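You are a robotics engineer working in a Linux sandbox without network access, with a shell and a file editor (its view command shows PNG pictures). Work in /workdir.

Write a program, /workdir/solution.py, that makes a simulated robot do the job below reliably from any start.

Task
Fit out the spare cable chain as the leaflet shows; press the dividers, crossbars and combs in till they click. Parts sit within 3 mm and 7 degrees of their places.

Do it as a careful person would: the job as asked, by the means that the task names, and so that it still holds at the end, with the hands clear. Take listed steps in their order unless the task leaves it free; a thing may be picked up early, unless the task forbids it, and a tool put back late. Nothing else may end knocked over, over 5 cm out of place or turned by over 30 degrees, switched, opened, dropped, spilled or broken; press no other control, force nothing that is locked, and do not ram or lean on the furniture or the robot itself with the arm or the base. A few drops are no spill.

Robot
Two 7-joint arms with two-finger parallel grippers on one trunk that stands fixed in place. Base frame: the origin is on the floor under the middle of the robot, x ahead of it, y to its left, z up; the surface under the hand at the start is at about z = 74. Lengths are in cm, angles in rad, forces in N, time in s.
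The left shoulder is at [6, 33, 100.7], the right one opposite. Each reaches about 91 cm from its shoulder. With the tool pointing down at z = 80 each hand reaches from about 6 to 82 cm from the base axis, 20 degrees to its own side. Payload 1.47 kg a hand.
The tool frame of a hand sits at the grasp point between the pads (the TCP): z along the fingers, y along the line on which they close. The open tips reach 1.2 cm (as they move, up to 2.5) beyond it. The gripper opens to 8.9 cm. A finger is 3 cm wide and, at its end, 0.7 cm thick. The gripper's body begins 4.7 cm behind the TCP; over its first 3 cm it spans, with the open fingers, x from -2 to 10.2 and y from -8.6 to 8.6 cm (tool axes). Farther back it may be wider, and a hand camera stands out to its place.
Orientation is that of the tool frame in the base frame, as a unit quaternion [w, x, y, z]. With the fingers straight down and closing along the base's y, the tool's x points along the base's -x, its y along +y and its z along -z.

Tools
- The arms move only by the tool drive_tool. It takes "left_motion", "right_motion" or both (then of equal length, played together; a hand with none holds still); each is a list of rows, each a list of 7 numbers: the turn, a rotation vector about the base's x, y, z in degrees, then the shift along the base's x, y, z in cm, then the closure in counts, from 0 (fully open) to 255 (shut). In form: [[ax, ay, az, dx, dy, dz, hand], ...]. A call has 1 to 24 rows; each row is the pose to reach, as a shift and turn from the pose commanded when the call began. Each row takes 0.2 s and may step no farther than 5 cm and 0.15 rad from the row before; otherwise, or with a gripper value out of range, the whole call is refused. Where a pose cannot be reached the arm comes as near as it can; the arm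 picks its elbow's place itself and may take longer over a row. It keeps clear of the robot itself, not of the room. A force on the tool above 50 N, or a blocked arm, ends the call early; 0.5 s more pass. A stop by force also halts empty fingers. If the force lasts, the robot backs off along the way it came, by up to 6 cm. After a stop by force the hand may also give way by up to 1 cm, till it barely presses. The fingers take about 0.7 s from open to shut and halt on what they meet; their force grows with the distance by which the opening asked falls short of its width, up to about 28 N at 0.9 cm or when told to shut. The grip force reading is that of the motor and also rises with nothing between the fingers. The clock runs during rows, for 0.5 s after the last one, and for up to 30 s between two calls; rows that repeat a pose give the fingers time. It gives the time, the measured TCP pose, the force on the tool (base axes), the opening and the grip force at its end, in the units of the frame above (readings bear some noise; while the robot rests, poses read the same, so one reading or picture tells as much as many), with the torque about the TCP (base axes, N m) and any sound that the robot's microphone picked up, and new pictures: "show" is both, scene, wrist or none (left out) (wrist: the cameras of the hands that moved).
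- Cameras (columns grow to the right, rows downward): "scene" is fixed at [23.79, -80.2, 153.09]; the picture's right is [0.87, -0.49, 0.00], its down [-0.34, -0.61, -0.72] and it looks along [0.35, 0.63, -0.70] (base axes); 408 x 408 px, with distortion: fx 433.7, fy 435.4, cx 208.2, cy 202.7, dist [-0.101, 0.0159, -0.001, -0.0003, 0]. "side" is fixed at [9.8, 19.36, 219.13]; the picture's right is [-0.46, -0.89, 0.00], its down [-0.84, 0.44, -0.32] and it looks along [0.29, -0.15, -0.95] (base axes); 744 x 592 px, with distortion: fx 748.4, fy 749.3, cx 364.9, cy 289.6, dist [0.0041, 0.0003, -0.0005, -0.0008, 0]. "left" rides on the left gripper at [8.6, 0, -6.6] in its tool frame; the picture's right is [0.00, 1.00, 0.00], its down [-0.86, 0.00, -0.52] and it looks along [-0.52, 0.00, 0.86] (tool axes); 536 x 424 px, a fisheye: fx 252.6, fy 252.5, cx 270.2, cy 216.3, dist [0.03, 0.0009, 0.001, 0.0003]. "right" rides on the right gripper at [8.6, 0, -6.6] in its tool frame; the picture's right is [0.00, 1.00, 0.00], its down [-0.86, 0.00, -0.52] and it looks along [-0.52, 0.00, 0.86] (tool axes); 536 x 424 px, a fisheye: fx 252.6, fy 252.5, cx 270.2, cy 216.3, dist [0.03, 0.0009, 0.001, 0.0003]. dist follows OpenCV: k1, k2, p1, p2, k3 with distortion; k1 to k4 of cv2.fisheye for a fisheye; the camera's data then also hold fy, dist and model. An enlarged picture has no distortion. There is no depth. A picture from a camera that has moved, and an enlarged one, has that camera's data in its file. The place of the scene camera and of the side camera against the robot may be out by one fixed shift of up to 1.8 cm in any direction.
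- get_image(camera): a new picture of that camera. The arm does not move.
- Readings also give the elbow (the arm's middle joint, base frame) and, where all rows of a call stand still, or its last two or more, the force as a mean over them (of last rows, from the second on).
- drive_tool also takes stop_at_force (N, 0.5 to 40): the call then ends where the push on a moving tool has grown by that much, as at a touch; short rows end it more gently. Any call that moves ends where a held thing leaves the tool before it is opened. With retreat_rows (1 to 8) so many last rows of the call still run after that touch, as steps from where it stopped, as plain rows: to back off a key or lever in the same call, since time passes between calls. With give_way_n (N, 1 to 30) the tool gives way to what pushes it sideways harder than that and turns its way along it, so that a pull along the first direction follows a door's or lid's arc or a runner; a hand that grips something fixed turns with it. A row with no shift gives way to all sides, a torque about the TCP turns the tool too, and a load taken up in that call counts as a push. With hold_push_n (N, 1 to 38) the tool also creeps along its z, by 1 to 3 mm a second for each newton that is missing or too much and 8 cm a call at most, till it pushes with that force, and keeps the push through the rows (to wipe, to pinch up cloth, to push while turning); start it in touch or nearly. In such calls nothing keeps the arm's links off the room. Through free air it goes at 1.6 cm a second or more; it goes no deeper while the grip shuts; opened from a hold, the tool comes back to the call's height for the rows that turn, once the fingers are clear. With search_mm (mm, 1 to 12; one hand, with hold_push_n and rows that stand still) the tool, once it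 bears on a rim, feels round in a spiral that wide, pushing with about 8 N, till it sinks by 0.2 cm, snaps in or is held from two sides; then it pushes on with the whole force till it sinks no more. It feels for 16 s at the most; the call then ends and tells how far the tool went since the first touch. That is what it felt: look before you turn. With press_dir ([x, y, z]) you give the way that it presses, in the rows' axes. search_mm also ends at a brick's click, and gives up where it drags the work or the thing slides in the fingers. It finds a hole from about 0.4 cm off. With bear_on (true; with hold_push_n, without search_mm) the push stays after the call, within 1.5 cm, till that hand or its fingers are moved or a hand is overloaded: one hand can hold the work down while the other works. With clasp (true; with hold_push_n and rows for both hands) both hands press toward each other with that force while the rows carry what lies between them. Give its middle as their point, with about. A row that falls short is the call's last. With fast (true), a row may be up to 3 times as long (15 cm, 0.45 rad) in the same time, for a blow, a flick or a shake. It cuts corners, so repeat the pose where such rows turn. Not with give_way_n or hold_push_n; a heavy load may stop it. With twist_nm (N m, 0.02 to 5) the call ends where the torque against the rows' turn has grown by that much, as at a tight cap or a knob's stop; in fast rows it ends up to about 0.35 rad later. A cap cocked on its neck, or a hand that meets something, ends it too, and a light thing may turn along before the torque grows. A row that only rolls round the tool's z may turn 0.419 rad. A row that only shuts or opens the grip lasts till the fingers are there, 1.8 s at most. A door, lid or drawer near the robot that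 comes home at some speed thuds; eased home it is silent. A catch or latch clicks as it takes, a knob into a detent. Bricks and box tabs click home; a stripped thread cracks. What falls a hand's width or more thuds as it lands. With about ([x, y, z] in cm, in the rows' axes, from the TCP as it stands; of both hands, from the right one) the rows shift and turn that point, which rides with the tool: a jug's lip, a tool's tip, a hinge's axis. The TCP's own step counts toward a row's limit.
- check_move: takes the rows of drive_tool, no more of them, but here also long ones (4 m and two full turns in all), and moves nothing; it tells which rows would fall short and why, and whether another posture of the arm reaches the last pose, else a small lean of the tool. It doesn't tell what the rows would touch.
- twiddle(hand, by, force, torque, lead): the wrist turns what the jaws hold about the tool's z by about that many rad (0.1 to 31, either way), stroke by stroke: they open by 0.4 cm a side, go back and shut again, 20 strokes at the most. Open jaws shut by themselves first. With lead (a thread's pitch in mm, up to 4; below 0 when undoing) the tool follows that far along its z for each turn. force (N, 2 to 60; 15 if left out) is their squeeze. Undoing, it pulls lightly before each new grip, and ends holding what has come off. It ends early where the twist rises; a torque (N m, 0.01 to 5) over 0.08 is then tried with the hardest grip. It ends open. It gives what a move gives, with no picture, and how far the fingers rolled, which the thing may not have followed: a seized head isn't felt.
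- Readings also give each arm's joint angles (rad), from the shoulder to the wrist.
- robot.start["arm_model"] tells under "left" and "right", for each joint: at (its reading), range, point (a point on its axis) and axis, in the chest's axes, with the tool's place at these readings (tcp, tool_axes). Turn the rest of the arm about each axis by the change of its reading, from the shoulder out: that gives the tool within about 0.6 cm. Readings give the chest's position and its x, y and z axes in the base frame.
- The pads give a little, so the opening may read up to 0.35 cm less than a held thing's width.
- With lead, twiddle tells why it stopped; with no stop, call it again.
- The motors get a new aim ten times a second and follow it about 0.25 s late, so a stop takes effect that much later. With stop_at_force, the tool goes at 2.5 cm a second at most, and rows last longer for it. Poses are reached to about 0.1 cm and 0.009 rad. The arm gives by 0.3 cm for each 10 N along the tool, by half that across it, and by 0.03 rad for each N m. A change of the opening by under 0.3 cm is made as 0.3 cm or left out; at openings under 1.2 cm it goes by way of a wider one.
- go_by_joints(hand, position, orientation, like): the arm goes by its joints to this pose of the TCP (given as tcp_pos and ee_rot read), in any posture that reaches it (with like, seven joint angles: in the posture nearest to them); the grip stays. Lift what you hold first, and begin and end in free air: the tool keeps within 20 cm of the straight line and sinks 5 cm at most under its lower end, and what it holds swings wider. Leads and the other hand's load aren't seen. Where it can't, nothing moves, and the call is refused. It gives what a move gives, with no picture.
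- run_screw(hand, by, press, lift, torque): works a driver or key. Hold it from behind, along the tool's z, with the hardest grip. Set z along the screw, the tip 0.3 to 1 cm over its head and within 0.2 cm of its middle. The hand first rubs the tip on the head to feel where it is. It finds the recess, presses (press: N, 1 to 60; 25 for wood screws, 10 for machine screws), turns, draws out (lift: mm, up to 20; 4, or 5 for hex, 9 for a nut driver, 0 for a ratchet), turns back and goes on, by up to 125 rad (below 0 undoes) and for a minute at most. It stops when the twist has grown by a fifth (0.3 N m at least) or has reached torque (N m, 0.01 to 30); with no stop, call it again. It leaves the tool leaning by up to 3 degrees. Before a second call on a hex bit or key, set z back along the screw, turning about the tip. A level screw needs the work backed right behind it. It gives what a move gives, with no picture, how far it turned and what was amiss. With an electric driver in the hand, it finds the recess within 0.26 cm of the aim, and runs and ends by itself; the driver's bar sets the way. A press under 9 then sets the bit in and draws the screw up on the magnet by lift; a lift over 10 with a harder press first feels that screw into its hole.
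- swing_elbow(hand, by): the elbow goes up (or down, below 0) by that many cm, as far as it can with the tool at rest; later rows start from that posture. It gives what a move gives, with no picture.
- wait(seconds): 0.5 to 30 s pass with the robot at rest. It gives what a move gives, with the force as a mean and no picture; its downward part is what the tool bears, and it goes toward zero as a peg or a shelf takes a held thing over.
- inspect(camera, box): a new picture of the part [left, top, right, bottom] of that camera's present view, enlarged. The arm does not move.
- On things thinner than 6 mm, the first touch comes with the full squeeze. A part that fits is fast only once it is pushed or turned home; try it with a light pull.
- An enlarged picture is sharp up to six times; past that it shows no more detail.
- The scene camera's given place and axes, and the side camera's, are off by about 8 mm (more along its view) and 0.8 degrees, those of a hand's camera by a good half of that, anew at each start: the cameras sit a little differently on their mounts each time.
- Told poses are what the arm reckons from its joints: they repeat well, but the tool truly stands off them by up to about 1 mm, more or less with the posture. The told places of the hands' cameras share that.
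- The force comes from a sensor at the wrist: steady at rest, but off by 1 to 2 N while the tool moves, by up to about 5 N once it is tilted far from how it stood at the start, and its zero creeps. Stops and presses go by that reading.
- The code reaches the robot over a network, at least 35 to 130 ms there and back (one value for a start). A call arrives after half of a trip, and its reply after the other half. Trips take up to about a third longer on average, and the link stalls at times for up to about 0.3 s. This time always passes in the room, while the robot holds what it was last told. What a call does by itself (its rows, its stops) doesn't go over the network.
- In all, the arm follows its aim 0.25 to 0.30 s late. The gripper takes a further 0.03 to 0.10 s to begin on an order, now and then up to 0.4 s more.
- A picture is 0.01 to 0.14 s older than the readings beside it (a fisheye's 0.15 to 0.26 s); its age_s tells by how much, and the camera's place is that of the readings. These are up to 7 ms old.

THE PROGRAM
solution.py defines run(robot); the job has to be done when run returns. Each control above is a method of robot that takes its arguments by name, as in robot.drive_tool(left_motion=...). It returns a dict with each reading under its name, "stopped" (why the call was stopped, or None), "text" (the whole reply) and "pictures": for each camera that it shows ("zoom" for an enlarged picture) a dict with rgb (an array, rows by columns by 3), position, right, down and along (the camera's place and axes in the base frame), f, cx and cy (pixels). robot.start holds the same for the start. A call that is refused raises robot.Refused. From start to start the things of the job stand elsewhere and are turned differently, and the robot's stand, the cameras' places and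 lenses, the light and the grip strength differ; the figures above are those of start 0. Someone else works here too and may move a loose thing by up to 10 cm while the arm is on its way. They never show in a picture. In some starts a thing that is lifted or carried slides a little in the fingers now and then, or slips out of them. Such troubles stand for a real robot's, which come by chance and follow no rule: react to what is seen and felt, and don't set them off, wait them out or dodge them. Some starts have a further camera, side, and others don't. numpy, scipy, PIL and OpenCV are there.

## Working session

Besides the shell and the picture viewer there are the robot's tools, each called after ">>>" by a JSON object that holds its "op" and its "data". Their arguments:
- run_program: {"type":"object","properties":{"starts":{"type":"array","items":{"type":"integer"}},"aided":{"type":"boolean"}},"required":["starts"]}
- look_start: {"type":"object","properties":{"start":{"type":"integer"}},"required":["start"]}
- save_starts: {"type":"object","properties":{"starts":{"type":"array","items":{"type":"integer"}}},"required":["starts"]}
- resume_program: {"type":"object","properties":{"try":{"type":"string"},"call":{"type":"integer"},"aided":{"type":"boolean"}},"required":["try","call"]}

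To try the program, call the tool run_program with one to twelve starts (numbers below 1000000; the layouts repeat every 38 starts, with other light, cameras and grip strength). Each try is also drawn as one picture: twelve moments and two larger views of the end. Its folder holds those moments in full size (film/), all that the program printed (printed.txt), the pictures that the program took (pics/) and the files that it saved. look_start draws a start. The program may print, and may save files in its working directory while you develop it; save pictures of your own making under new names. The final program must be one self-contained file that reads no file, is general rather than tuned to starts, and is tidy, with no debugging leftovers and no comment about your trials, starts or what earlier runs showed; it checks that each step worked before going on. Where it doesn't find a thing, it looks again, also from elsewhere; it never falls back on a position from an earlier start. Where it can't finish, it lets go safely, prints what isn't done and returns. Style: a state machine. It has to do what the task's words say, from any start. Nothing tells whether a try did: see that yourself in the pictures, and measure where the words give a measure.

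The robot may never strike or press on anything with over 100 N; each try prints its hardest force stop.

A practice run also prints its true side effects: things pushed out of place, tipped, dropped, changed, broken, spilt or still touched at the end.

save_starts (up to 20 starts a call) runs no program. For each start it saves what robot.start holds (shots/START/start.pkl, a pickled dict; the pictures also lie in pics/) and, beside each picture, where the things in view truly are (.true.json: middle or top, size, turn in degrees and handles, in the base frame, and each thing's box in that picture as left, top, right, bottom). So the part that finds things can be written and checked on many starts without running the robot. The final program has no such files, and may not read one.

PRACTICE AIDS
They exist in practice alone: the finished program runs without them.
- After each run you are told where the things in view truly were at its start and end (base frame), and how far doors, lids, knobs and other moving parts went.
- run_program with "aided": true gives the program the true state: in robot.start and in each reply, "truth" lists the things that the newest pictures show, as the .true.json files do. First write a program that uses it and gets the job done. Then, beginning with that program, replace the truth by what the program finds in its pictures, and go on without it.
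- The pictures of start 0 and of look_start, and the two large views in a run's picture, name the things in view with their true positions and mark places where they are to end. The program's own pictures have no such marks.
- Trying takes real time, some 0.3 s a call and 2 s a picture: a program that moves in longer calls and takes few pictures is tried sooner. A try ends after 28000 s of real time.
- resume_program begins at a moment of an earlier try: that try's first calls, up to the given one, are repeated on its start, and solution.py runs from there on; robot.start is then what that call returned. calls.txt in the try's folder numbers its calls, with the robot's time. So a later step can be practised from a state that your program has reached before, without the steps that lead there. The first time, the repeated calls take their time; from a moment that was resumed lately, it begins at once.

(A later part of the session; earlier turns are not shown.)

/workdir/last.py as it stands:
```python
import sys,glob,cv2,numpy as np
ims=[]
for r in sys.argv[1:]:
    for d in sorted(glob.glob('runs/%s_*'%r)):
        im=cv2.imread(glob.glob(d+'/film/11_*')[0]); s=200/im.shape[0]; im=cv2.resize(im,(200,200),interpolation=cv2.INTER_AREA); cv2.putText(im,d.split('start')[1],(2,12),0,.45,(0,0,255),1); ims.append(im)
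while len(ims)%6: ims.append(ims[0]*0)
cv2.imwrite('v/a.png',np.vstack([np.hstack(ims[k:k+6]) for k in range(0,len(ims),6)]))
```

```bash
cd /workdir && cat src/h_job.py
```

```text
# ---------------------------------------------------------------------------
# The job, as a state machine: each state is a method that returns the next one.
# ---------------------------------------------------------------------------
ORDER = (DIVIDERS, SHELVES, CROSSBARS, COMBS)
ENTRY = {DIVIDERS: 0.65, SHELVES: 1.8, CROSSBARS: 0.7, COMBS: 0.65}     # height over its seat at which a part enters
# Places (x, y to the arm's own side) and forward leans of the camera for a survey, and shifts for further ones.
SPOTS = np.array([(60, 42, 12), (76, 42, 22), (76, 14, 22), (60, 14, 12), (43, 14, 9), (43, 42, 9)], float)
SPOT_SHIFTS = np.array([(0, 0, 0), (-6, -13, 0), (-3, 9, 8)], float)
BERTH = (3.0, 7.0)  # how far a swinging hand and its load keep above things, and away from the leaflet
PRESSES = (8, 14, 19, 24, 28, 32, 36)   # N
TRIALS = ((0.13, 0), (-0.13, 0), (0, 0.2), (0, -0.2), (0.26, 0), (-0.26, 0))    # shifts for a shelf that does not enter
PATIENCE = 20       # setbacks in a row before the job is given up


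class Job:
    def __init__(self, robot):
        self.link = Link(robot)
        self.arms = [Arm(self.link, hand) for hand in HANDS]
        self.world = World()
        self.state = self.calibrate
        self.thing = self.arm = self.plan = self.seat = None
        self.surveys = self.fresh_surveys = self.setbacks = self.clicks = self.pops = 0

    def run(self):
        while self.state:
            try:
                self.state = self.state()
            except (Setback, QhullError, ValueError) as setback:     # the last two: a fit that has no solution
                print(f"{self.state.__name__}: {setback}")
                self.setbacks += 1
                if self.thing:
                    self.thing.setbacks += 1
                self.state = self.recover if self.setbacks < PATIENCE + 6 else None
            self.heed_pops()
        for kind in ORDER:
            if self.open_seats(kind):
                print(f"Not done: {len(self.open_seats(kind))} x {kind.name}")
        if self.loosened() > 0:
            print(f"Not done: {self.loosened()} of the fitted parts came loose and could not be pressed in again")

    # -- what is to be done ---------------------------------------------------
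    def open_seats(self, kind):
        taken = [thing.seat for thing in self.world.of(kind) if thing.seat is not None]
        return [seat for seat in SEATS[kind] if all(gap(seat, other)[0] > 1 for other in taken)]

    def due(self):
        """The kind of part whose turn it is."""
        return next((kind for kind in ORDER if self.open_seats(kind)), None)

    def loosened(self):
        """How many of the fitted parts are no longer fast, going by the clicks and pops."""
        fitted = sum(thing.seat is not None and thing.kind is not SHELVES for thing in self.world.things)
        return fitted - self.link.clicks + self.link.pops

    def heed_pops(self):
        """A pop tells that one of the clicked parts near the hand has come loose."""
        if self.link.pops > self.pops:
            self.pops, self.clicks = self.link.pops, self.link.clicks
            for thing in self.world.things:
                if thing.seat is not None and thing.kind is not SHELVES:
                    thing.shaken |= bool(np.linalg.norm((thing.T - self.arm.T)[:2, 3]) < thing.shape.radius + 3)

    def planner(self, thing=None):
        thing = thing or self.thing
        ready = thing.kind is self.due() and not set(self.world.strays()) - {thing}
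        return Planner(self.world, self.arms, thing, self.open_seats(thing.kind) if ready else [])

    # -- getting about --------------------------------------------------------
    def other(self, arm):
        return self.arms[self.arms.index(arm) - 1]

    def rise(self, arm):
        if arm.aim[2, 3] < SAFE - 1.5:
            arm.glide(above(arm, arm.aim))

    def swing(self, arm, goal, q):
        """Go to the goal by the joints; by way of another posture if that keeps farther off things."""
        joints, relief = arm.joints, self.world.relief(arm.load)
        body = np.vstack([fingers(round(arm.opening, 1)).corners, PALM.skin(2.5)]
                         + ([apply(arm.hold, arm.load.shape.skin(1.0))] if arm.load else []))

        def clear(postures, share):
            """Whether the path keeps that share of the berth, or gains it soon where its ends lack it."""
            path = np.vstack([np.linspace(a, b, 40) for a, b in zip(postures, postures[1:])])
            points = apply(joints.forward(path)[0], body)
            room = np.minimum(relief.clearance(points, 1.5).min(1) / BERTH[0], self.world.leeway(points) / BERTH[1])
            gone = np.r_[0, np.cumsum(np.linalg.norm(np.diff(points, axis=0), axis=2).mean(1))]
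            ends = np.minimum(room[0] + 0.04 * gone, room[-1] + 0.04 * (gone[-1] - gone)) - 0.1
            return (room > share * np.minimum(ends, 1)).all()

        between = arm.q + RANDOM.uniform(0.1, 0.9, (900, 1)) * (q - arm.q)
        vias = np.clip(RANDOM.normal(between, RANDOM.uniform(0.1, 0.5, (900, 1))), joints.low + 0.2, joints.high - 0.2)
        stops = joints.forward(vias)[0]
        costs = sum(gap(T, stops)[0] + 10 * np.linalg.norm(vias - angles, axis=1)
                    for T, angles in ((arm.T, arm.q), (goal, q)))
        usable = (stops[:, 2, 3] > SAFE + 3) & (stops[:, 0, 3] > 32) & (joints.stretch(stops) < joints.SPAN - 1)
        ways = [[(goal, q)]] + [[(stops[k], vias[k]), (goal, q)] for k in np.argsort(costs) if usable[k]]
        refusals = 0
        for share, way in itertools.product((1.0, 0.7, 0.5), ways):
            if refusals < 5 and clear([arm.q] + [angles for _, angles in way], share):
                try:
                    for T, angles in way:
                        arm.swing(T, angles)
                    return
                except Refusal:
                    refusals += 1
        raise Setback(f"the {arm.hand} arm finds no free way")

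    def travel(self, arm, goal, q=None, alone=True):
        """Take the arm to a pose at a safe height, with the other one out of its way."""
        if alone:
            self.park(self.other(arm))
        self.rise(arm)
        if q is None:
            (q,), (strain,) = arm.joints.postures(goal[None, None])
            if not np.isfinite(strain):
                raise Setback(f"the {arm.hand} arm cannot reach its goal")
        self.swing(arm, goal, q)

    def park(self, arm):
        if gap(arm.aim, arm.home)[0] > 1:
            self.travel(arm, arm.home, alone=False)

    def visit(self, arm, spot):
        x, y, lean = spot
        turned = HALF_TURN @ turn(Y, lean) @ DOWN
        self.travel(arm, shift(np.array([x, y * arm.side, TABLE + 39]) - apply(turned, MOUNT[:3, 3])) @ turned)

    # -- states: looking ------------------------------------------------------
    def calibrate(self):
        for arm in self.arms[::-1]:
            for spot in SPOTS[[5, 0, 4, 1]]:
                if arm.trust < 0.76:
                    self.visit(arm, spot)
                    arm.calibrate()
        return self.survey

    def survey(self):
        views = []
        for arm in self.arms:
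            own = []
            for spot in SPOTS + SPOT_SHIFTS[self.surveys % len(SPOT_SHIFTS)]:
                self.visit(arm, spot)
                own += [arm.picture(box_) for box_ in ((85, 15, 315, 245), (225, 15, 455, 245))]
            arm.white = table_colour([view.rgb for view in own])
            views += [View(view.rgb, view.f, view.centre, view.T, view.blockers, arm.white) for view in own]
        self.surveys += 1
        self.fresh_surveys += 1
        self.world.update(views)
        return self.choose

    def choose(self):
        """Settle on the next part: one that has come loose or lies in the chain, else the handiest that is due."""
        world, kind = self.world, self.due()
        shaken = [thing for thing in world.things if thing.shaken and thing.seat is not None and self.loosened() > 0]
        self.thing = next((thing for thing in shaken if self.planner(thing).pushing()), None)
        if self.setbacks >= PATIENCE:
            return self.finish
        if self.thing:
            return self.revisit
        if kind is None:
            return self.finish
        wanted = world.strays() or [thing for thing in world.of(kind) if thing.seat is None]
        if self.fresh_surveys < (0 if not world.missing() else 2 if wanted else 4):
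            return self.survey
        if not wanted:
            return self.finish
        self.thing = min(wanted, key=lambda thing: 2 * thing.setbacks + 6 * bool(world.burdens(thing))
                         + world.crowding(thing) - thing.place[2])
        return self.locate

    def look_at(self, radii):
        """Close views of the part from two sides; one pair for each radius."""
        thing, planner = self.thing, self.planner()
        points = apply(thing.T, thing.shape.skin(thing.shape.radius / 3))
        lookouts = [(arm, found) for arm in self.arms for found in [planner.lookout(arm, thing.place, points)] if found]
        if not lookouts:
            raise Setback(f"no view of the {thing.kind.name}")
        arm, (poses, q, _) = min(lookouts, key=lambda entry: entry[1][2] - 0.01 * entry[0].side * thing.place[1])
        self.arm = arm
        self.travel(arm, poses[0], q)
        for radius in radii:
            views = []
            for T in poses:
                arm.glide(T)
                views.append(arm.zoom(thing.place, thing.shape.radius + radius))
            yield views
            poses = poses[::-1]

    def locate(self):
        if self.setbacks >= PATIENCE:
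            return self.finish
        expected = self.thing.place
        for views in self.look_at((5, 13)):
            if self.world.relocate(self.thing, views):
                if np.linalg.norm(self.thing.place - expected) < 2.5:
                    return self.decide
                self.setbacks += 0.25
                return self.locate
        self.world.things.remove(self.thing)
        self.world.vanished.append(self.thing)
        self.world.update(views)
        self.fresh_surveys = 1
        raise Setback(f"the {self.thing.kind.name} is not where it was")

    def decide(self):
        """Plan how to get hold of the part, or first shift it or take off what lies over it."""
        thing, planner = self.thing, self.planner()
        if self.clicked() and apart(thing.shape, thing.T, self.world.chain @ self.seat) < 0.6:
            return self.check
        for burden in self.world.burdens(thing):
            if burden.setbacks <= thing.setbacks:
                self.thing = burden
                self.setbacks += 0.25
                return self.locate
        pick = planner.pick()
        cost = pick.cost - 4 * (not planner.seats) if pick else np.inf
        nudge = planner.nudge(cost) if cost > 10 else None
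        cover = self.world.cover(thing)
        if cover and cost > 10 and min(cost, nudge.cost if nudge else cost) + 2 * self.setbacks > 22:
            cover.seat, cover.clipped, self.thing = None, True, cover
            return self.locate
        if nudge and nudge.cost + 7 < cost + thing.setbacks:
            self.plan = nudge
            return self.nudge
        if pick is None:
            raise Setback(f"no way to get at the {thing.kind.name}")
        self.plan = pick
        return self.pick

    def approach(self, arm, tool, q, opening):
        """Stop short of a tool pose at the part, and look whether it is still as it was. Gives the
        pose, corrected by what the arm's own camera sees."""
        thing, self.arm = self.thing, arm
        self.travel(arm, above(arm, back(tool, HOVER)), q)
        arm.jaws(opening)
        arm.glide(back(tool, HOVER))
        view = arm.zoom(thing.place, thing.shape.radius + 2.5)
        fit = self.world.verify(thing, thing.T, view, [0.17, 0.17, 0.04])
        if fit is None:
            return tool
        if fit.score < 0.45 or apart(thing.shape, fit.T, thing.T) > 0.7:
            raise Setback(f"the {thing.kind.name} does not lie as it did")
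        return fit.T @ inverse(thing.T) @ tool

    # -- states: getting hold of a part ---------------------------------------
    def pick(self):
        thing, plan = self.thing, self.plan
        arm = plan.arm
        thing.misses.append(thing.T @ plan.grasp)
        tool = self.approach(arm, thing.T @ plan.grasp, plan.q, plan.opening)
        arm.glide(back(tool, 3.0))
        if arm.move(tool, 0.3, stop_at_force=5) and gap(arm.T, tool)[0] > 0.25:
            raise Setback(f"the fingers met something on their way to the {thing.kind.name}")
        if plan.pinch.rate(plan.grasp[None])[0][0] < 0.45:
            arm.touch_down(back(tool, -0.3), plan.pinch.dip(plan.opening) - 0.05)
        arm.grip(thing, plan.pinch, inverse(arm.T) @ tool @ inverse(plan.grasp))
        if arm.move(raised(arm.aim, 4), 0.5, stop_at_force=35 if thing.clipped else 12):
            raise Setback(f"the {thing.kind.name} is caught or has slipped")
        self.rise(arm)
        thing.misses, thing.jams, thing.clipped = [], [], False
        return self.measure

    def nudge(self):
        """Slide the part to an open place with the shut finger tips."""
        thing, plan = self.thing, self.plan
        arm = plan.arm
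        thing.misses.append(plan.first)
        tool = self.approach(arm, plan.first, plan.q, 0)
        arm.glide(back(tool, 3.0))
        if arm.move(back(tool, 0.25 + 0.25 * plan.drag), 0.3, stop_at_force=4):
            raise Setback(f"the fingers met something near the {thing.kind.name}")
        arm.touch_down(back(tool, -0.2 - 0.3 * plan.drag), 0.04 * (not plan.drag))
        start, way = arm.T, (plan.last - plan.first)[:3, 3]
        length = np.linalg.norm(way)
        if plan.drag:
            arm.drag(plan.last @ inverse(plan.first) @ start)
        else:
            arm.move(shift(way + 0.3 * unit(way)) @ arm.aim, 0.4 if length > 3 else 0.2, stop_at_force=6)
        share = (arm.T - start)[:3, 3] @ way / length ** 2
        if share < 0.7:
            thing.jams.append(way)
        thing.T = blend(thing.T, plan.end, share)
        arm.move(shift(-0.3 * (not plan.drag) * unit(way)) @ back(arm.T, 0.1))
        arm.glide(back(arm.aim, 4))
        self.setbacks += 0.5
        return self.locate

    def measure(self):
        """See how the part sits in the hand, and choose what to do with it."""
        arm, planner = self.arm, self.planner()
        arm.measure()
        grasp = inverse(arm.hold)
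        bite, _, cost = arm.pinch.rate(grasp[None])
        cost = setting_cost(self.thing.kind, arm.pinch, grasp[None], bite, cost, 1.5)
        costs, seats = planner.settings(arm, arm.pinch, grasp[None], cost, -0.15)
        if np.isfinite(costs[0]):
            self.seat = seats[0]
            return self.carry
        self.plan = planner.passing(arm, arm.pinch, grasp) if planner.seats else None
        return self.hand_over if self.plan else self.lay

    def hand_over(self):
        _, pinch, taking, (part, q_giver, q_taker) = self.plan
        thing, giver, taker = self.thing, self.arm, self.other(self.arm)
        giving = part @ inverse(giver.hold)
        self.travel(giver, giving, q_giver)
        giver.confirm()
        part = giver.T @ giver.hold
        taker.jaws(pinch.width + 1.0)
        self.travel(taker, shift(0, 8 * taker.side, 0) @ back(part @ taking, 7), q_taker, alone=False)
        taker.glide(back(part @ taking, 5))
        view = taker.zoom(part[:3, 3], thing.shape.radius + 1.5).reduced(1, gripper(giver.T, giver.opening))
        fit = fit_edges(thing.shape, best_shift(thing.shape, part, [view], [0.12] * 3, 0.06), [view],
                        (0.15, 0.12, 0.08, 0.06, 0.05), belief(part, [0.02] * 3 + [0.08] * 3))
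        if fit.score > 0.45:
            part = fit.T
        taker.glide(back(part @ taking, 3))
        if taker.move(part @ taking, 0.3, stop_at_force=5):
            taker.glide(back(taker.aim, 6))
            raise Setback("the hands met")
        try:
            taker.grip(thing, pinch, inverse(taking))
        except Setback:
            taker.glide(back(taker.aim, 6))
            raise
        self.arm = taker
        giver.release(1.0)
        giver.glide(back(giver.aim, 6))
        giver.glide(shift(0, 8 * giver.side, 0) @ giver.aim)
        self.park(giver)
        return self.measure

    def leave(self, arm):
        """Open the jaws, and take the part to lie on whatever is under them."""
        thing = arm.load
        thing.T = self.world.relief(thing).settled(thing.shape, (arm.T @ arm.hold)[None])[0]
        arm.release(1.0)

    def lay(self):
        """Lay the part down at an open place that both arms reach."""
        arm = self.arm
        found = self.planner().laying(arm, inverse(arm.hold))
        if not found:
            raise Setback(f"no place to lay the {self.thing.kind.name} down")
        part, q = found
        tool = part @ inverse(arm.hold)
        self.travel(arm, above(arm, tool), q)
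        arm.glide(raised(tool, 1.2))
        arm.move(raised(tool, -0.1), 0.15, stop_at_force=4)
        self.leave(arm)
        arm.glide(back(arm.aim, 4))
        self.setbacks += 0.5
        self.thing.lays += 1
        return self.locate if self.planner().seats else self.choose

    # -- states: putting it in ------------------------------------------------
    def seated(self):
        """The tool's pose with the held part at its seat."""
        return self.world.chain @ self.seat @ inverse(self.arm.hold)

    def carry(self):
        arm = self.arm
        tool = self.seated()
        over = above(arm, tool)
        self.travel(arm, over, arm.joints.postures(np.array([[over, tool]]))[0][0])
        return self.align

    def align(self):
        """Over the seat, see the chain and the part with the same camera."""
        arm, world = self.arm, self.world
        for height in (7.0, 2.5):
            arm.glide(raised(self.seated(), ENTRY[self.thing.kind] + height))
            place = (world.chain @ self.seat)[:3, 3]
            world.refit_chain([arm.zoom(place, 9)], place, self.thing)
            if height > 5:
                arm.confirm()
        return self.insert

    def proud(self):
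        """How high the held part is over its seat."""
        return (self.arm.T @ self.arm.hold - self.world.chain @ self.seat)[2, 3]

    def clicked(self):
        return self.link.clicks > self.clicks

    def feel(self):
        """Feel for the place with the held part. Tells whether it sank in or is held from two sides."""
        touch = self.proud()
        held = self.arm.move(self.arm.aim, hold_push_n=8, search_mm=5, press_dir=[0, 0, -1])
        self.arm.relax()
        return self.proud() < (0.6 if held or self.proud() < touch - 0.24 else 0.4)

    def sink(self):
        """Let the held part, which touches its place, slide in; feel for the place if it does not."""
        for force in (8, 9, 10):
            if self.proud() < 0.3 or self.clicked() or self.arm.bear(force):
                break
        return self.proud() < 0.3 or self.clicked() or self.feel()

    def insert(self):
        """Lower the part into its place. A shelf, which could lever the dividers out, is not pressed: if
        it comes down on them it is lifted and tried a little to one side."""
        arm, shelf = self.arm, self.thing.kind is SHELVES
        self.clicks = self.link.clicks
        for x, y in ((0, 0), *TRIALS[:shelf * len(TRIALS)]):
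            goal = shift(x, y, 0) @ self.seated()
            arm.glide(raised(goal, ENTRY[self.thing.kind] + 0.4))
            arm.move(raised(goal, -0.2), 0.12, stop_at_force=5)
            if self.proud() < 0.4 or (not shelf and self.sink()) or self.clicked():
                return self.let_go if shelf else self.press
            arm.glide(raised(arm.aim, ENTRY[self.thing.kind] + 0.4 - self.proud()))
        raise Setback(f"the {self.thing.kind.name} does not go in")

    def force_home(self):
        """Press straight down, harder and harder, till there is a click or the tool slips."""
        arm, start = self.arm, self.arm.T
        for force in PRESSES:
            if self.clicked() or gap(start, arm.T)[0] > 0.6 or arm.bear(force):
                break
        arm.move(arm.T)
        arm.relax()

    def press(self):
        """Press the held part home. If it does not give at all, it may stand on the rim after all."""
        touch = self.proud()
        self.force_home()
        if not self.clicked() and self.proud() > touch - 0.3:
            self.feel()
            self.force_home()
        return self.let_go

    def let_go(self):
        arm = self.arm
        self.thing.T = self.world.chain @ self.seat
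        arm.release(0.6)
        arm.glide(back(arm.aim, 2.5), 1.0)
        arm.glide(raised(arm.aim, 5))
        return self.check

    def in_place(self, views):
        thing = self.thing
        fits = filter(None, (self.world.verify(thing, thing.T, view, [0.1, 0.1, 0.08]) for view in views))
        return any(fit.score > 0.55 and apart(thing.shape, fit.T, thing.T) < 0.45 for fit in fits)

    def check(self):
        """See that the part sits in its place, and that it has clicked."""
        arm, thing = self.arm, self.thing
        if not self.in_place([arm.zoom(thing.place, thing.shape.radius + 1.5)]):
            views = next(self.look_at((4,)))
            self.world.refit_chain(views, thing.place, thing)
            thing.T = self.world.chain @ self.seat
            if not self.in_place(views):
                raise Setback(f"the {thing.kind.name} is not in its place")
        if thing.kind is not SHELVES and not self.clicked():
            return self.push
        thing.seat, thing.shaken, self.setbacks, self.clicks = self.seat, False, 0, self.link.clicks
        return self.choose

    def revisit(self):
        """Go back to a fitted part that may have come loose."""
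        thing = self.thing
        self.seat, thing.seat = thing.seat, None
        self.clicks = self.link.clicks
        if not self.in_place(next(self.look_at((4,)))):
            thing.shaken = False
            raise Setback(f"the {thing.kind.name} has left its place")
        return self.push

    def push(self):
        """Press a part that stands in its place home with the shut finger tips."""
        thing, shaken = self.thing, self.thing.shaken
        thing.shaken = False
        found = self.planner().pushing()
        if not found:
            raise Setback(f"no way to press the {thing.kind.name}")
        self.arm, tool, q = found
        tool = self.approach(self.arm, tool, q, 0)
        self.arm.glide(raised(tool, 3))
        self.arm.glide(raised(tool, 0.8))
        if self.arm.move(raised(tool, -0.3), 0.12, stop_at_force=5) and (self.arm.T - tool)[2, 3] < 0.5:
            self.force_home()
        self.arm.glide(raised(self.arm.aim, 7.5))
        if shaken:
            self.clicks = -1    # one that was fast all along takes the push without a sound
        if not self.clicked():
            raise Setback(f"the {thing.kind.name} does not click")
        return self.check

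    # -- states: after a setback, and at the end ------------------------------
    def recover(self):
        """Draw back, and go on from whatever is the case."""
        lost = False
        for arm in self.arms:
            arm.aim = arm.T
            if arm.load:
                arm.jaws(0)
                lost = arm.opening < 0.15
                if lost:
                    self.leave(arm)
            if arm.aim[2, 3] < SAFE - 1.5:
                arm.glide(raised(arm.aim, 2) if arm.load else back(arm.aim, 3), 1.0)
                self.rise(arm)
        self.arm = next((arm for arm in self.arms if arm.load), self.arm)
        if self.arm and self.arm.load:
            if self.setbacks >= PATIENCE + 2 or self.thing.setbacks % 5 == 0:
                return self.put_down
            return self.measure if self.thing.setbacks % 5 < 3 and self.setbacks < PATIENCE else self.lay
        if self.setbacks % 5 >= 4 and not lost:
            return self.survey
        return self.locate if self.thing in self.world.things and (lost or self.thing.setbacks % 2) else self.choose

    def put_down(self):
        """Lower whatever the hand holds straight down till it rests, and let go."""
        arm = self.arm
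        arm.move(raised(arm.aim, TABLE - arm.aim[2, 3]), 0.4, stop_at_force=4)
        self.leave(arm)
        arm.glide(raised(arm.aim, 4))
        return self.locate

    def finish(self):
        for arm in self.arms:
            self.park(arm)
        return None


def run(robot):
    Job(robot).run()
```

>>> {"op": "run_program", "data": {"starts": [1067,1068,1069,1070,1071,1072,1073,1074,1075,1076,1077,1078]}}

```text
start 1067: the program ran to its end; ended at 1335 s after 1055 calls; force stops 0; side effects: none; picture: runs/056_start1067/film.png
truly, at the start (base frame, cm): chain shelf middle [66.8, -19.2, 76.1], turned -90.0 degrees; chain shelf middle [66.8, -25.8, 76.1], turned -90.0 degrees; chain divider middle [65.3, -34.5, 74.4], turned 151.0 degrees; chain divider middle [55.0, -38.3, 74.4], turned 121.0 degrees; chain divider middle [73.6, -9.0, 74.4], turned -68.0 degrees; chain divider middle [43.3, -17.4, 74.4], turned -5.0 degrees; chain crossbar middle [47.3, 48.5, 74.7], turned 7.0 degrees; chain crossbar middle [69.5, 34.7, 74.7], turned -166.0 degrees; chain crossbar middle [52.6, 43.3, 74.7], turned 179.0 degrees; chain crossbar middle [83.8, 31.8, 74.7], turned 3.0 degrees; chain crossbar middle [82.6, 42.0, 74.7], turned -103.0 degrees; tie comb middle [34.2, 26.7, 74.6], turned 147.0 degrees; tie comb middle [56.5, 5.3, 75.8], turned -4.0 degrees; divider holder middle [60.0, -22.5, 74.9], turned -90.0 degrees
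truly, at the end (base frame, cm): chain shelf middle [56.6, 3.8, 77.4], turned -90.0 degrees; chain shelf middle [56.5, 16.2, 77.4], turned -90.0 degrees; chain divider middle [54.7, 3.8, 76.8], turned 90.0 degrees; chain divider middle [54.7, 16.2, 76.8], turned 90.0 degrees; chain divider middle [58.3, 16.2, 76.8], turned -90.0 degrees; chain divider middle [58.3, 3.8, 76.8], turned -90.0 degrees; chain crossbar middle [56.5, 3.8, 79.1], turned -90.0 degrees; chain crossbar middle [56.5, 22.4, 79.1], turned -90.0 degrees; chain crossbar middle [56.5, 16.2, 79.1], turned 90.0 degrees; chain crossbar middle [56.5, -2.4, 79.1], turned 90.0 degrees; chain crossbar middle [56.5, 10.0, 79.1], turned -90.0 degrees; tie comb middle [56.5, -8.7, 76.5], turned -90.0 degrees; tie comb middle [56.5, 28.7, 76.5], turned -90.0 degrees; divider holder middle [60.0, -22.5, 74.9], turned -90.0 degrees
lay: the left arm was stopped: stopped (left hand): the held thing left the tool; the commanded pose is now the measured one
hand_over: the right arm was stopped: stopped (right hand): the held thing left the tool; the commanded pose is now the measured one
hand_over: the right arm was stopped: stopped (right hand): the held thing left the tool; the commanded pose is now the measured one
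pick: the jaws shut to 1.2 cm on the shelf, not to 2.4

start 1068: the program ran to its end; ended at 968 s after 772 calls; force stops 0; side effects: none; picture: runs/056_start1068/film.png
truly, at the start (base frame, cm): chain shelf middle [63.3, -23.4, 76.1], turned -92.0 degrees; chain shelf middle [63.1, -30.0, 76.1], turned -92.0 degrees; chain divider middle [67.2, -34.9, 75.1], turned -84.0 degrees; chain divider middle [56.2, -37.4, 74.4], turned -74.0 degrees; chain divider middle [72.8, -25.8, 74.4], turned 127.0 degrees; chain divider middle [62.9, -19.3, 75.5], turned -38.0 degrees; chain crossbar middle [37.6, 34.9, 74.7], turned 102.0 degrees; chain crossbar middle [39.1, 20.6, 74.7], turned -67.0 degrees; chain crossbar middle [87.4, 30.6, 74.7], turned -19.0 degrees; chain crossbar middle [69.9, 31.2, 74.7], turned -145.0 degrees; chain crossbar middle [69.6, 44.0, 74.7], turned 13.0 degrees; tie comb middle [54.1, 37.7, 74.6], turned 4.0 degrees; tie comb middle [42.8, 5.5, 74.6], turned -62.0 degrees; comb holder middle [71.0, 5.0, 74.8], turned -90.0 degrees; divider holder middle [56.4, -26.5, 74.9], turned -92.0 degrees
truly, at the end (base frame, cm): chain shelf middle [56.5, 11.2, 77.4], turned 90.0 degrees; chain shelf middle [56.5, -1.2, 77.4], turned -90.0 degrees; chain divider middle [58.3, 11.2, 76.8], turned 90.0 degrees; chain divider middle [58.3, -1.2, 76.8], turned 90.0 degrees; chain divider middle [54.7, 11.2, 76.8], turned -90.0 degrees; chain divider middle [54.7, -1.2, 76.8], turned 90.0 degrees; chain crossbar middle [56.5, 17.4, 79.1], turned 90.0 degrees; chain crossbar middle [56.5, 5.0, 79.1], turned -90.0 degrees; chain crossbar middle [56.5, 11.2, 79.1], turned -90.0 degrees; chain crossbar middle [56.5, -1.2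, 79.1], turned -90.0 degrees; chain crossbar middle [56.5, -7.4, 79.1], turned 90.0 degrees; tie comb middle [56.5, -13.7, 76.5], turned -90.0 degrees; tie comb middle [56.5, 23.7, 76.5], turned -90.0 degrees; divider holder middle [56.4, -26.5, 74.9], turned -92.0 degrees

start 1069: the program ran to its end; ended at 948 s after 761 calls; force stops 0; side effects: none; picture: runs/056_start1069/film.png
truly, at the start (base frame, cm): chain shelf middle [71.8, -34.2, 76.1], turned -90.0 degrees; chain shelf middle [71.8, -40.8, 76.1], turned -90.0 degrees; chain divider middle [49.8, -49.6, 74.4], turned -99.0 degrees; chain divider middle [58.5, -23.7, 75.6], turned 152.0 degrees; chain divider middle [58.6, -54.4, 74.4], turned -99.0 degrees; chain divider middle [78.9, -49.7, 74.4], turned 36.0 degrees; chain crossbar middle [54.0, 32.0, 74.7], turned 129.0 degrees; chain crossbar middle [52.1, 17.2, 74.7], turned 128.0 degrees; chain crossbar middle [41.6, 3.2, 74.7], turned 21.0 degrees; chain crossbar middle [72.9, 22.2, 74.7], turned -34.0 degrees; chain crossbar middle [74.8, 35.1, 74.7], turned 67.0 degrees; tie comb middle [84.4, 24.7, 74.6], turned -40.0 degrees; tie comb middle [52.0, -24.7, 74.8], turned -160.0 degrees; divider holder middle [65.0, -37.5, 74.9], turned -90.0 degrees
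truly, at the end (base frame, cm): chain shelf middle [61.5, -11.2, 77.4], turned 90.0 degrees; chain shelf middle [61.5, 1.2, 77.4], turned 90.0 degrees; chain divider middle [63.3, -11.2, 76.8], turned 90.0 degrees; chain divider middle [63.3, 1.2, 76.8], turned 90.0 degrees; chain divider middle [59.7, -11.2, 76.8], turned 90.0 degrees; chain divider middle [59.7, 1.2, 76.8], turned 90.0 degrees; chain crossbar middle [61.5, 7.4, 79.1], turned 90.0 degrees; chain crossbar middle [61.5, -11.2, 79.1], turned 90.0 degrees; chain crossbar middle [61.5, -17.4, 79.1], turned -90.0 degrees; chain crossbar middle [61.5, 1.2, 79.1], turned -90.0 degrees; chain crossbar middle [61.5, -5.0, 79.1], turned 90.0 degrees; tie comb middle [61.5, -23.7, 76.5], turned 90.0 degrees; tie comb middle [61.5, 13.7, 76.5], turned 90.0 degrees; divider holder middle [65.0, -37.5, 74.9], turned -90.0 degrees

start 1070: the program ran to its end; ended at 986 s after 770 calls; force stops 0; side effects: none; picture: runs/056_start1070/film.png
truly, at the start (base frame, cm): chain shelf middle [66.8, -29.2, 76.1], turned -90.0 degrees; chain shelf middle [66.8, -35.8, 76.1], turned -90.0 degrees; chain divider middle [78.1, -32.2, 74.4], turned -32.0 degrees; chain divider middle [35.8, -34.7, 74.4], turned -140.0 degrees; chain divider middle [45.1, -12.9, 74.4], turned -3.0 degrees; chain divider middle [65.5, -19.3, 74.4], turned 3.0 degrees; chain crossbar middle [53.6, 28.4, 74.7], turned 23.0 degrees; chain crossbar middle [40.6, 18.0, 74.7], turned -103.0 degrees; chain crossbar middle [72.2, 21.8, 74.7], turned 17.0 degrees; chain crossbar middle [63.6, 32.7, 74.7], turned -162.0 degrees; chain crossbar middle [29.4, 29.2, 74.7], turned 2.0 degrees; tie comb middle [40.2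, 1.7, 74.6], turned 1.0 degrees; tie comb middle [52.3, -23.0, 74.6], turned -63.0 degrees; divider holder middle [60.0, -32.5, 74.9], turned -90.0 degrees; comb holder middle [71.0, 0.0, 74.8], turned -90.0 degrees
truly, at the end (base frame, cm): chain shelf middle [56.5, 6.2, 77.4], turned -90.0 degrees; chain shelf middle [56.5, -6.2, 77.4], turned -90.0 degrees; chain divider middle [58.3, 6.2, 76.8], turned 90.0 degrees; chain divider middle [54.7, 6.2, 76.8], turned 90.0 degrees; chain divider middle [58.3, -6.2, 76.8], turned 90.0 degrees; chain divider middle [54.7, -6.2, 76.8], turned -90.0 degrees; chain crossbar middle [56.5, 6.2, 79.1], turned 90.0 degrees; chain crossbar middle [56.5, -12.4, 79.1], turned -90.0 degrees; chain crossbar middle [56.5, -6.2, 79.1], turned 90.0 degrees; chain crossbar middle [56.5, 12.4, 79.1], turned -90.0 degrees; chain crossbar middle [56.5, 0.0, 79.1], turned 90.0 degrees; tie comb middle [56.5, 18.7, 76.5], turned -90.0 degrees; tie comb middle [56.5, -18.7, 76.5], turned 90.0 degrees; divider holder middle [59.9, -32.7, 74.9], turned -91.0 degrees

start 1071: the program ran to its end; ended at 1237 s after 887 calls; force stops 0; side effects: none; picture: runs/056_start1071/film.png
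truly, at the start (base frame, cm): chain shelf middle [71.1, -13.2, 76.1], turned -88.0 degrees; chain shelf middle [71.3, -19.8, 76.1], turned -88.0 degrees; chain divider middle [53.1, -19.1, 75.4], turned 156.0 degrees; chain divider middle [76.7, -12.1, 75.0], turned 66.0 degrees; chain divider middle [32.8, -17.9, 74.4], turned -137.0 degrees; chain divider middle [69.3, -8.0, 75.0], turned 165.0 degrees; chain crossbar middle [37.3, 40.2, 74.7], turned 152.0 degrees; chain crossbar middle [42.9, 25.8, 74.7], turned -58.0 degrees; chain crossbar middle [78.6, 43.8, 74.7], turned -6.0 degrees; chain crossbar middle [61.1, 57.9, 74.7], turned -126.0 degrees; chain crossbar middle [71.5, 39.5, 74.7], turned -158.0 degrees; tie comb middle [47.9, 52.5, 74.6], turned 48.0 degrees; tie comb middle [40.4, 10.4, 74.6], turned -15.0 degrees; divider holder middle [64.4, -16.7, 74.9], turned -88.0 degrees; comb holder middle [71.0, 15.0, 74.8], turned -90.0 degrees
truly, at the end (base frame, cm): chain shelf middle [56.5, 21.2, 77.4], turned -90.0 degrees; chain shelf middle [56.6, 8.8, 77.4], turned -90.0 degrees; chain divider middle [54.7, 21.2, 76.8], turned -90.0 degrees; chain divider middle [54.7, 8.8, 76.8], turned 90.0 degrees; chain divider middle [58.3, 21.2, 76.8], turned -90.0 degrees; chain divider middle [58.3, 8.8, 76.8], turned 90.0 degrees; chain crossbar middle [56.5, 15.0, 79.1], turned 90.0 degrees; chain crossbar middle [56.5, 21.2, 79.1], turned -90.0 degrees; chain crossbar middle [56.5, 8.8, 79.1], turned -90.0 degrees; chain crossbar middle [56.5, 2.6, 79.1], turned -90.0 degrees; chain crossbar middle [56.5, 27.4, 79.1], turned -90.0 degrees; tie comb middle [56.5, 33.7, 76.5], turned -90.0 degrees; tie comb middle [56.5, -3.7, 76.5], turned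 90.0 degrees; divider holder middle [64.4, -16.7, 74.9], turned -88.0 degrees

start 1072: the program ran to its end; ended at 1085 s after 819 calls; force stops 0; side effects: none; picture: runs/056_start1072/film.png
truly, at the start (base frame, cm): chain shelf middle [66.3, -20.7, 76.1], turned -90.0 degrees; chain shelf middle [66.3, -27.3, 76.1], turned -90.0 degrees; chain divider middle [77.7, -6.3, 74.4], turned 14.0 degrees; chain divider middle [55.9, -11.8, 75.5], turned -108.0 degrees; chain divider middle [42.3, -24.5, 74.4], turned -111.0 degrees; chain divider middle [35.9, -10.5, 74.4], turned -81.0 degrees; chain crossbar middle [36.8, 14.4, 74.7], turned -137.0 degrees; chain crossbar middle [82.5, 43.7, 74.7], turned 113.0 degrees; chain crossbar middle [60.7, 38.8, 74.7], turned -136.0 degrees; chain crossbar middle [63.9, 51.3, 74.7], turned 59.0 degrees; chain crossbar middle [43.8, 44.7, 74.7], turned -31.0 degrees; tie comb middle [69.9, 26.7, 74.6], turned -152.0 degrees; tie comb middle [65.3, -2.6, 74.8], turned 0.0 degrees; divider holder middle [59.5, -24.0, 74.9], turned -90.0 degrees; comb holder middle [71.0, 5.0, 74.8], turned -90.0 degrees
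truly, at the end (base frame, cm): chain shelf middle [56.5, -1.2, 77.4], turned 90.0 degrees; chain shelf middle [56.5, 11.2, 77.4], turned 90.0 degrees; chain divider middle [54.7, -1.2, 76.8], turned 90.0 degrees; chain divider middle [58.3, 11.2, 76.8], turned -90.0 degrees; chain divider middle [58.3, -1.2, 76.8], turned -90.0 degrees; chain divider middle [54.7, 11.2, 76.8], turned 90.0 degrees; chain crossbar middle [56.5, 17.4, 79.1], turned -90.0 degrees; chain crossbar middle [56.5, -7.4, 79.1], turned 90.0 degrees; chain crossbar middle [56.5, 5.0, 79.1], turned -90.0 degrees; chain crossbar middle [56.5, 11.2, 79.1], turned 90.0 degrees; chain crossbar middle [56.5, -1.2, 79.1], turned -90.0 degrees; tie comb middle [56.5, -13.7, 76.5], turned -90.0 degrees; tie comb middle [56.5, 23.7, 76.5], turned -90.0 degrees; divider holder middle [59.5, -24.0, 74.9], turned -90.0 degrees

start 1073: the program ran to its end; ended at 1203 s after 903 calls; force stops 0; side effects: none; picture: runs/056_start1073/film.png
truly, at the start (base frame, cm): chain shelf middle [72.6, -39.1, 76.1], turned -95.0 degrees; chain shelf middle [72.1, -45.7, 76.1], turned -95.0 degrees; chain divider middle [66.1, -7.2, 74.5], turned 40.0 degrees; chain divider middle [56.1, -25.3, 75.6], turned 154.0 degrees; chain divider middle [77.3, -22.4, 74.4], turned -11.0 degrees; chain divider middle [55.9, -54.1, 74.4], turned 137.0 degrees; chain crossbar middle [52.9, 20.2, 74.7], turned 13.0 degrees; chain crossbar middle [45.6, 25.1, 74.7], turned -159.0 degrees; chain crossbar middle [71.3, 12.7, 74.7], turned 175.0 degrees; chain crossbar middle [79.7, 23.8, 74.7], turned 32.0 degrees; chain crossbar middle [63.8, 27.0, 74.7], turned -53.0 degrees; tie comb middle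 [67.4, -27.6, 74.8], turned 0.0 degrees; tie comb middle [56.6, -1.4, 75.8], turned 66.0 degrees; divider holder middle [65.6, -41.9, 74.9], turned -95.0 degrees; comb holder middle [71.0, -10.0, 74.8], turned -90.0 degrees
truly, at the end (base frame, cm): chain shelf middle [56.4, -3.8, 77.4], turned -90.0 degrees; chain shelf middle [56.4, -16.2, 77.4], turned -90.0 degrees; chain divider middle [54.7, -16.2, 76.8], turned 90.0 degrees; chain divider middle [58.3, -3.8, 76.8], turned -90.0 degrees; chain divider middle [58.3, -16.2, 76.8], turned -90.0 degrees; chain divider middle [54.7, -3.8, 76.8], turned 90.0 degrees; chain crossbar middle [56.5, -3.8, 79.1], turned 90.0 degrees; chain crossbar middle [56.5, -16.2, 79.1], turned 90.0 degrees; chain crossbar middle [56.5, -22.4, 79.1], turned -90.0 degrees; chain crossbar middle [56.5, 2.4, 79.1], turned 90.0 degrees; chain crossbar middle [56.5, -10.0, 79.1], turned -90.0 degrees; tie comb middle [56.5, 8.7, 76.5], turned -90.0 degrees; tie comb middle [56.5, -28.7, 76.5], turned -90.0 degrees; divider holder middle [65.6, -41.9, 74.9], turned -95.0 degrees
push: the crossbar does not click

start 1074: the program ran to its end; ended at 1298 s after 1009 calls; force stops 0; side effects: none; picture: runs/056_start1074/film.png
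truly, at the start (base frame, cm): chain shelf middle [62.1, -30.4, 76.1], turned -96.0 degrees; chain shelf middle [61.5, -37.0, 76.1], turned -96.0 degrees; chain divider middle [59.3, 0.9, 75.4], turned -19.0 degrees; chain divider middle [64.6, -9.0, 74.6], turned -88.0 degrees; chain divider middle [64.8, -16.4, 74.6], turned -106.0 degrees; chain divider middle [51.1, -46.5, 74.4], turned 170.0 degrees; chain crossbar middle [32.0, 31.8, 74.7], turned -125.0 degrees; chain crossbar middle [53.3, 34.7, 74.7], turned -28.0 degrees; chain crossbar middle [61.7, 35.5, 74.7], turned 4.0 degrees; chain crossbar middle [53.6, 23.0, 74.7], turned 102.0 degrees; chain crossbar middle [72.9, 24.9, 74.7], turned 140.0 degrees; tie comb middle [73.4, -16.5, 74.6], turned -88.0 degrees; tie comb middle [65.5, 6.9, 74.9], turned 0.0 degrees; divider holder middle [55.1, -33.0, 74.9], turned -96.0 degrees; comb holder middle [71.0, 0.0, 74.8], turned -90.0 degrees
truly, at the end (base frame, cm): chain shelf middle [56.5, 6.2, 77.4], turned -90.0 degrees; chain shelf middle [56.6, -6.2, 77.4], turned 90.0 degrees; chain divider middle [58.3, 6.2, 76.8], turned -90.0 degrees; chain divider middle [54.7, -6.2, 76.8], turned 90.0 degrees; chain divider middle [58.3, -6.2, 76.8], turned 90.0 degrees; chain divider middle [54.7, 6.2, 76.8], turned -90.0 degrees; chain crossbar middle [56.5, -6.2, 79.1], turned -90.0 degrees; chain crossbar middle [56.5, 6.2, 79.1], turned 90.0 degrees; chain crossbar middle [56.5, 12.4, 79.1], turned 90.0 degrees; chain crossbar middle [56.5, -12.4, 79.1], turned 90.0 degrees; chain crossbar middle [56.5, 0.0, 79.1], turned 90.0 degrees; tie comb middle [56.5, 18.7, 76.5], turned -90.0 degrees; tie comb middle [56.5, -18.7, 76.5], turned -90.0 degrees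; divider holder middle [55.1, -33.0, 74.9], turned -96.0 degrees
insert: the divider does not go in
insert: the divider does not go in
insert: the divider does not go in
hand_over: the right arm was stopped: stopped (left hand): the held thing left the tool; the commanded pose is now the measured one
align: the crossbar no longer sits in the hand as it did
pick: the jaws shut to 0.0 cm on the crossbar, not to 2.2
carry: the left arm was stopped: stopped (left hand): the held thing left the tool; the commanded pose is now the measured one

start 1075: the program ran to its end; ended at 1060 s after 804 calls; force stops 0; side effects: none; picture: runs/056_start1075/film.png
truly, at the start (base frame, cm): chain shelf middle [64.0, -19.1, 76.1], turned -91.0 degrees; chain shelf middle [63.9, -25.7, 76.1], turned -91.0 degrees; chain divider middle [41.4, -4.9, 74.4], turned -110.0 degrees; chain divider middle [79.4, -7.1, 74.4], turned 177.0 degrees; chain divider middle [72.6, -2.9, 74.4], turned 155.0 degrees; chain divider middle [69.2, -24.8, 74.9], turned -69.0 degrees; chain crossbar middle [49.7, 41.4, 74.7], turned 86.0 degrees; chain crossbar middle [72.3, 32.7, 74.7], turned 97.0 degrees; chain crossbar middle [50.9, 47.0, 74.7], turned 86.0 degrees; chain crossbar middle [70.6, 49.1, 74.7], turned -91.0 degrees; chain crossbar middle [67.6, 41.1, 74.7], turned 110.0 degrees; tie comb middle [75.1, 57.0, 74.6], turned -50.0 degrees; tie comb middle [39.6, 16.5, 74.6], turned -26.0 degrees; divider holder middle [57.1, -22.3, 74.9], turned -91.0 degrees; comb holder middle [71.0, 15.0, 74.8], turned -90.0 degrees
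truly, at the end (base frame, cm): chain shelf middle [56.5, 21.2, 77.4], turned -90.0 degrees; chain shelf middle [56.6, 8.8, 77.4], turned 90.0 degrees; chain divider middle [58.3, 21.2, 76.8], turned -90.0 degrees; chain divider middle [58.3, 8.8, 76.8], turned -90.0 degrees; chain divider middle [54.7, 21.2, 76.8], turned 90.0 degrees; chain divider middle [54.7, 8.8, 76.8], turned -90.0 degrees; chain crossbar middle [56.5, 2.6, 79.1], turned 90.0 degrees; chain crossbar middle [56.5, 27.4, 79.1], turned 90.0 degrees; chain crossbar middle [56.5, 8.8, 79.1], turned 90.0 degrees; chain crossbar middle [56.5, 21.2, 79.1], turned -90.0 degrees; chain crossbar middle [56.5, 15.0, 79.1], turned 90.0 degrees; tie comb middle [56.5, 33.7, 76.5], turned -90.0 degrees; tie comb middle [56.5, -3.7, 76.5], turned 90.0 degrees; divider holder middle [57.1, -22.3, 74.9], turned -91.0 degrees

start 1076: the program ran to its end; ended at 973 s after 779 calls; force stops 0; side effects: none; picture: runs/056_start1076/film.png
truly, at the start (base frame, cm): chain shelf middle [64.7, -25.9, 76.1], turned -88.0 degrees; chain shelf middle [64.9, -32.5, 76.1], turned -88.0 degrees; chain divider middle [53.1, -3.0, 74.6], turned 148.0 degrees; chain divider middle [52.7, -16.7, 74.6], turned -98.0 degrees; chain divider middle [62.0, -37.3, 75.0], turned 0.0 degrees; chain divider middle [61.8, -14.1, 75.6], turned 90.0 degrees; chain crossbar middle [47.0, 17.7, 74.7], turned 37.0 degrees; chain crossbar middle [55.6, 45.2, 74.7], turned -125.0 degrees; chain crossbar middle [74.7, 47.0, 74.7], turned -174.0 degrees; chain crossbar middle [86.2, 33.8, 74.7], turned 103.0 degrees; chain crossbar middle [61.0, 32.4, 74.7], turned -108.0 degrees; tie comb middle [73.8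, -21.7, 74.6], turned -160.0 degrees; tie comb middle [71.1, 18.5, 74.8], turned -13.0 degrees; divider holder middle [58.0, -29.4, 74.9], turned -88.0 degrees
truly, at the end (base frame, cm): chain shelf middle [61.5, -1.2, 77.4], turned -90.0 degrees; chain shelf middle [61.5, 11.2, 77.4], turned -90.0 degrees; chain divider middle [59.7, -1.2, 76.8], turned 90.0 degrees; chain divider middle [63.3, -1.2, 76.8], turned -90.0 degrees; chain divider middle [59.7, 11.2, 76.8], turned 90.0 degrees; chain divider middle [63.3, 11.2, 76.8], turned -90.0 degrees; chain crossbar middle [61.5, -1.2, 79.1], turned 90.0 degrees; chain crossbar middle [61.5, 17.4, 79.1], turned -90.0 degrees; chain crossbar middle [61.5, 5.0, 79.1], turned 90.0 degrees; chain crossbar middle [61.5, -7.4, 79.1], turned 90.0 degrees; chain crossbar middle [61.5, 11.2, 79.1], turned -90.0 degrees; tie comb middle [61.5, 23.7, 76.5], turned 90.0 degrees; tie comb middle [61.5, -13.7, 76.5], turned 90.0 degrees; divider holder middle [58.0, -29.4, 74.9], turned -88.0 degrees

start 1077: the program ran to its end; ended at 1139 s after 864 calls; force stops 0; side effects: none; picture: runs/056_start1077/film.png
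truly, at the start (base frame, cm): chain shelf middle [69.3, -28.0, 76.1], turned -95.0 degrees; chain shelf middle [68.7, -34.6, 76.1], turned -95.0 degrees; chain divider middle [44.0, 4.2, 74.4], turned -150.0 degrees; chain divider middle [30.6, -17.1, 74.4], turned -103.0 degrees; chain divider middle [77.3, -5.5, 74.4], turned -3.0 degrees; chain divider middle [59.9, -48.2, 74.4], turned 62.0 degrees; chain crossbar middle [34.1, 25.8, 74.7], turned 72.0 degrees; chain crossbar middle [45.8, 31.1, 74.7], turned 179.0 degrees; chain crossbar middle [58.1, 41.7, 74.7], turned 57.0 degrees; chain crossbar middle [77.7, 25.0, 74.7], turned 96.0 degrees; chain crossbar middle [62.4, 25.7, 74.7], turned -83.0 degrees; tie comb middle [72.9, 15.6, 74.6], turned -87.0 degrees; tie comb middle [70.6, -16.9, 74.6], turned 67.0 degrees; divider holder middle [62.2, -30.7, 74.9], turned -95.0 degrees; comb holder middle [71.0, 0.0, 74.8], turned -90.0 degrees
truly, at the end (base frame, cm): chain shelf middle [56.5, 6.2, 77.4], turned 90.0 degrees; chain shelf middle [56.5, -6.2, 77.4], turned -90.0 degrees; chain divider middle [58.3, 6.2, 76.8], turned 90.0 degrees; chain divider middle [54.7, 6.2, 76.8], turned -90.0 degrees; chain divider middle [54.7, -6.2, 76.8], turned -90.0 degrees; chain divider middle [58.3, -6.2, 76.8], turned 90.0 degrees; chain crossbar middle [56.5, 0.0, 79.1], turned 90.0 degrees; chain crossbar middle [56.5, -12.4, 79.1], turned 90.0 degrees; chain crossbar middle [56.5, 12.4, 79.1], turned 90.0 degrees; chain crossbar middle [56.5, 6.2, 79.1], turned 90.0 degrees; chain crossbar middle [56.5, -6.2, 79.1], turned -90.0 degrees; tie comb middle [56.5, -18.7, 76.5], turned 90.0 degrees; tie comb middle [56.5, 18.7, 76.5], turned -90.0 degrees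; divider holder middle [62.2, -30.7, 74.9], turned -95.0 degrees
hand_over: the right arm was stopped: stopped (right hand): the held thing left the tool; the commanded pose is now the measured one
carry: the left arm was stopped: stopped (left hand): the held thing left the tool; the commanded pose is now the measured one

start 1078: the program ran to its end; ended at 1125 s after 853 calls; force stops 0; side effects: none; picture: runs/056_start1078/film.png
truly, at the start (base frame, cm): chain shelf middle [70.2, -20.5, 76.1], turned -104.0 degrees; chain shelf middle [68.6, -26.9, 76.1], turned -104.0 degrees; chain divider middle [65.6, 5.4, 74.6], turned -172.0 degrees; chain divider middle [32.4, -6.2, 74.4], turned -122.0 degrees; chain divider middle [38.9, -22.1, 74.4], turned 65.0 degrees; chain divider middle [43.0, 1.6, 74.4], turned -31.0 degrees; chain crossbar middle [38.4, 36.2, 74.7], turned 18.0 degrees; chain crossbar middle [54.7, 46.2, 74.7], turned -22.0 degrees; chain crossbar middle [40.3, 47.4, 74.7], turned -84.0 degrees; chain crossbar middle [65.8, 27.0, 74.7], turned 0.0 degrees; chain crossbar middle [70.6, 58.1, 74.7], turned -142.0 degrees; tie comb middle [69.8, 40.4, 74.6], turned 53.0 degrees; tie comb middle [57.6, 33.9, 75.8], turned -40.0 degrees; divider holder middle [62.8, -22.1, 74.9], turned -104.0 degrees; comb holder middle [71.0, 15.0, 74.8], turned -90.0 degrees
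truly, at the end (base frame, cm): chain shelf middle [56.5, 8.8, 77.4], turned -90.0 degrees; chain shelf middle [56.6, 21.2, 77.4], turned -90.0 degrees; chain divider middle [54.7, 8.8, 76.8], turned -90.0 degrees; chain divider middle [54.7, 21.2, 76.8], turned 90.0 degrees; chain divider middle [58.3, 21.2, 76.8], turned -90.0 degrees; chain divider middle [58.3, 8.8, 76.8], turned 90.0 degrees; chain crossbar middle [56.5, 2.6, 79.1], turned 90.0 degrees; chain crossbar middle [56.5, 27.4, 79.1], turned -90.0 degrees; chain crossbar middle [56.5, 15.0, 79.1], turned -90.0 degrees; chain crossbar middle [56.5, 21.2, 79.1], turned -90.0 degrees; chain crossbar middle [56.5, 8.8, 79.1], turned -90.0 degrees; tie comb middle [56.5, -3.7, 76.5], turned 90.0 degrees; tie comb middle [56.5, 33.7, 76.5], turned -90.0 degrees; divider holder middle [62.8, -22.1, 74.9], turned -104.0 degrees
pick: the jaws shut to 0.0 cm on the crossbar, not to 2.2
```

```bash
cd /workdir && python last.py 056 && ls runs/056_start1073 && head -5 runs/056_start1073/calls.txt && for d in runs/056_start*; do echo $d $(grep -ic "click" $d/calls.txt) $(grep -ic "pop" $d/calls.txt) $(grep -ic "thud" $d/calls.txt); done
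```

```text
calls.txt
film
film.png
pics
printed.txt
solution.py
1 3.6 s go_by_joints
2 6.9 s go_by_joints
3 8.3 s drive_tool
4 9.4 s wait
5 9.6 s inspect
runs/056_start1067 0 0 0
runs/056_start1068 0 0 0
runs/056_start1069 0 0 0
runs/056_start1070 0 0 0
runs/056_start1071 0 0 0
runs/056_start1072 0 0 0
runs/056_start1073 0 0 0
runs/056_start1074 0 0 0
runs/056_start1075 0 0 0
runs/056_start1076 0 0 0
runs/056_start1077 0 0 0
runs/056_start1078 0 0 0
```

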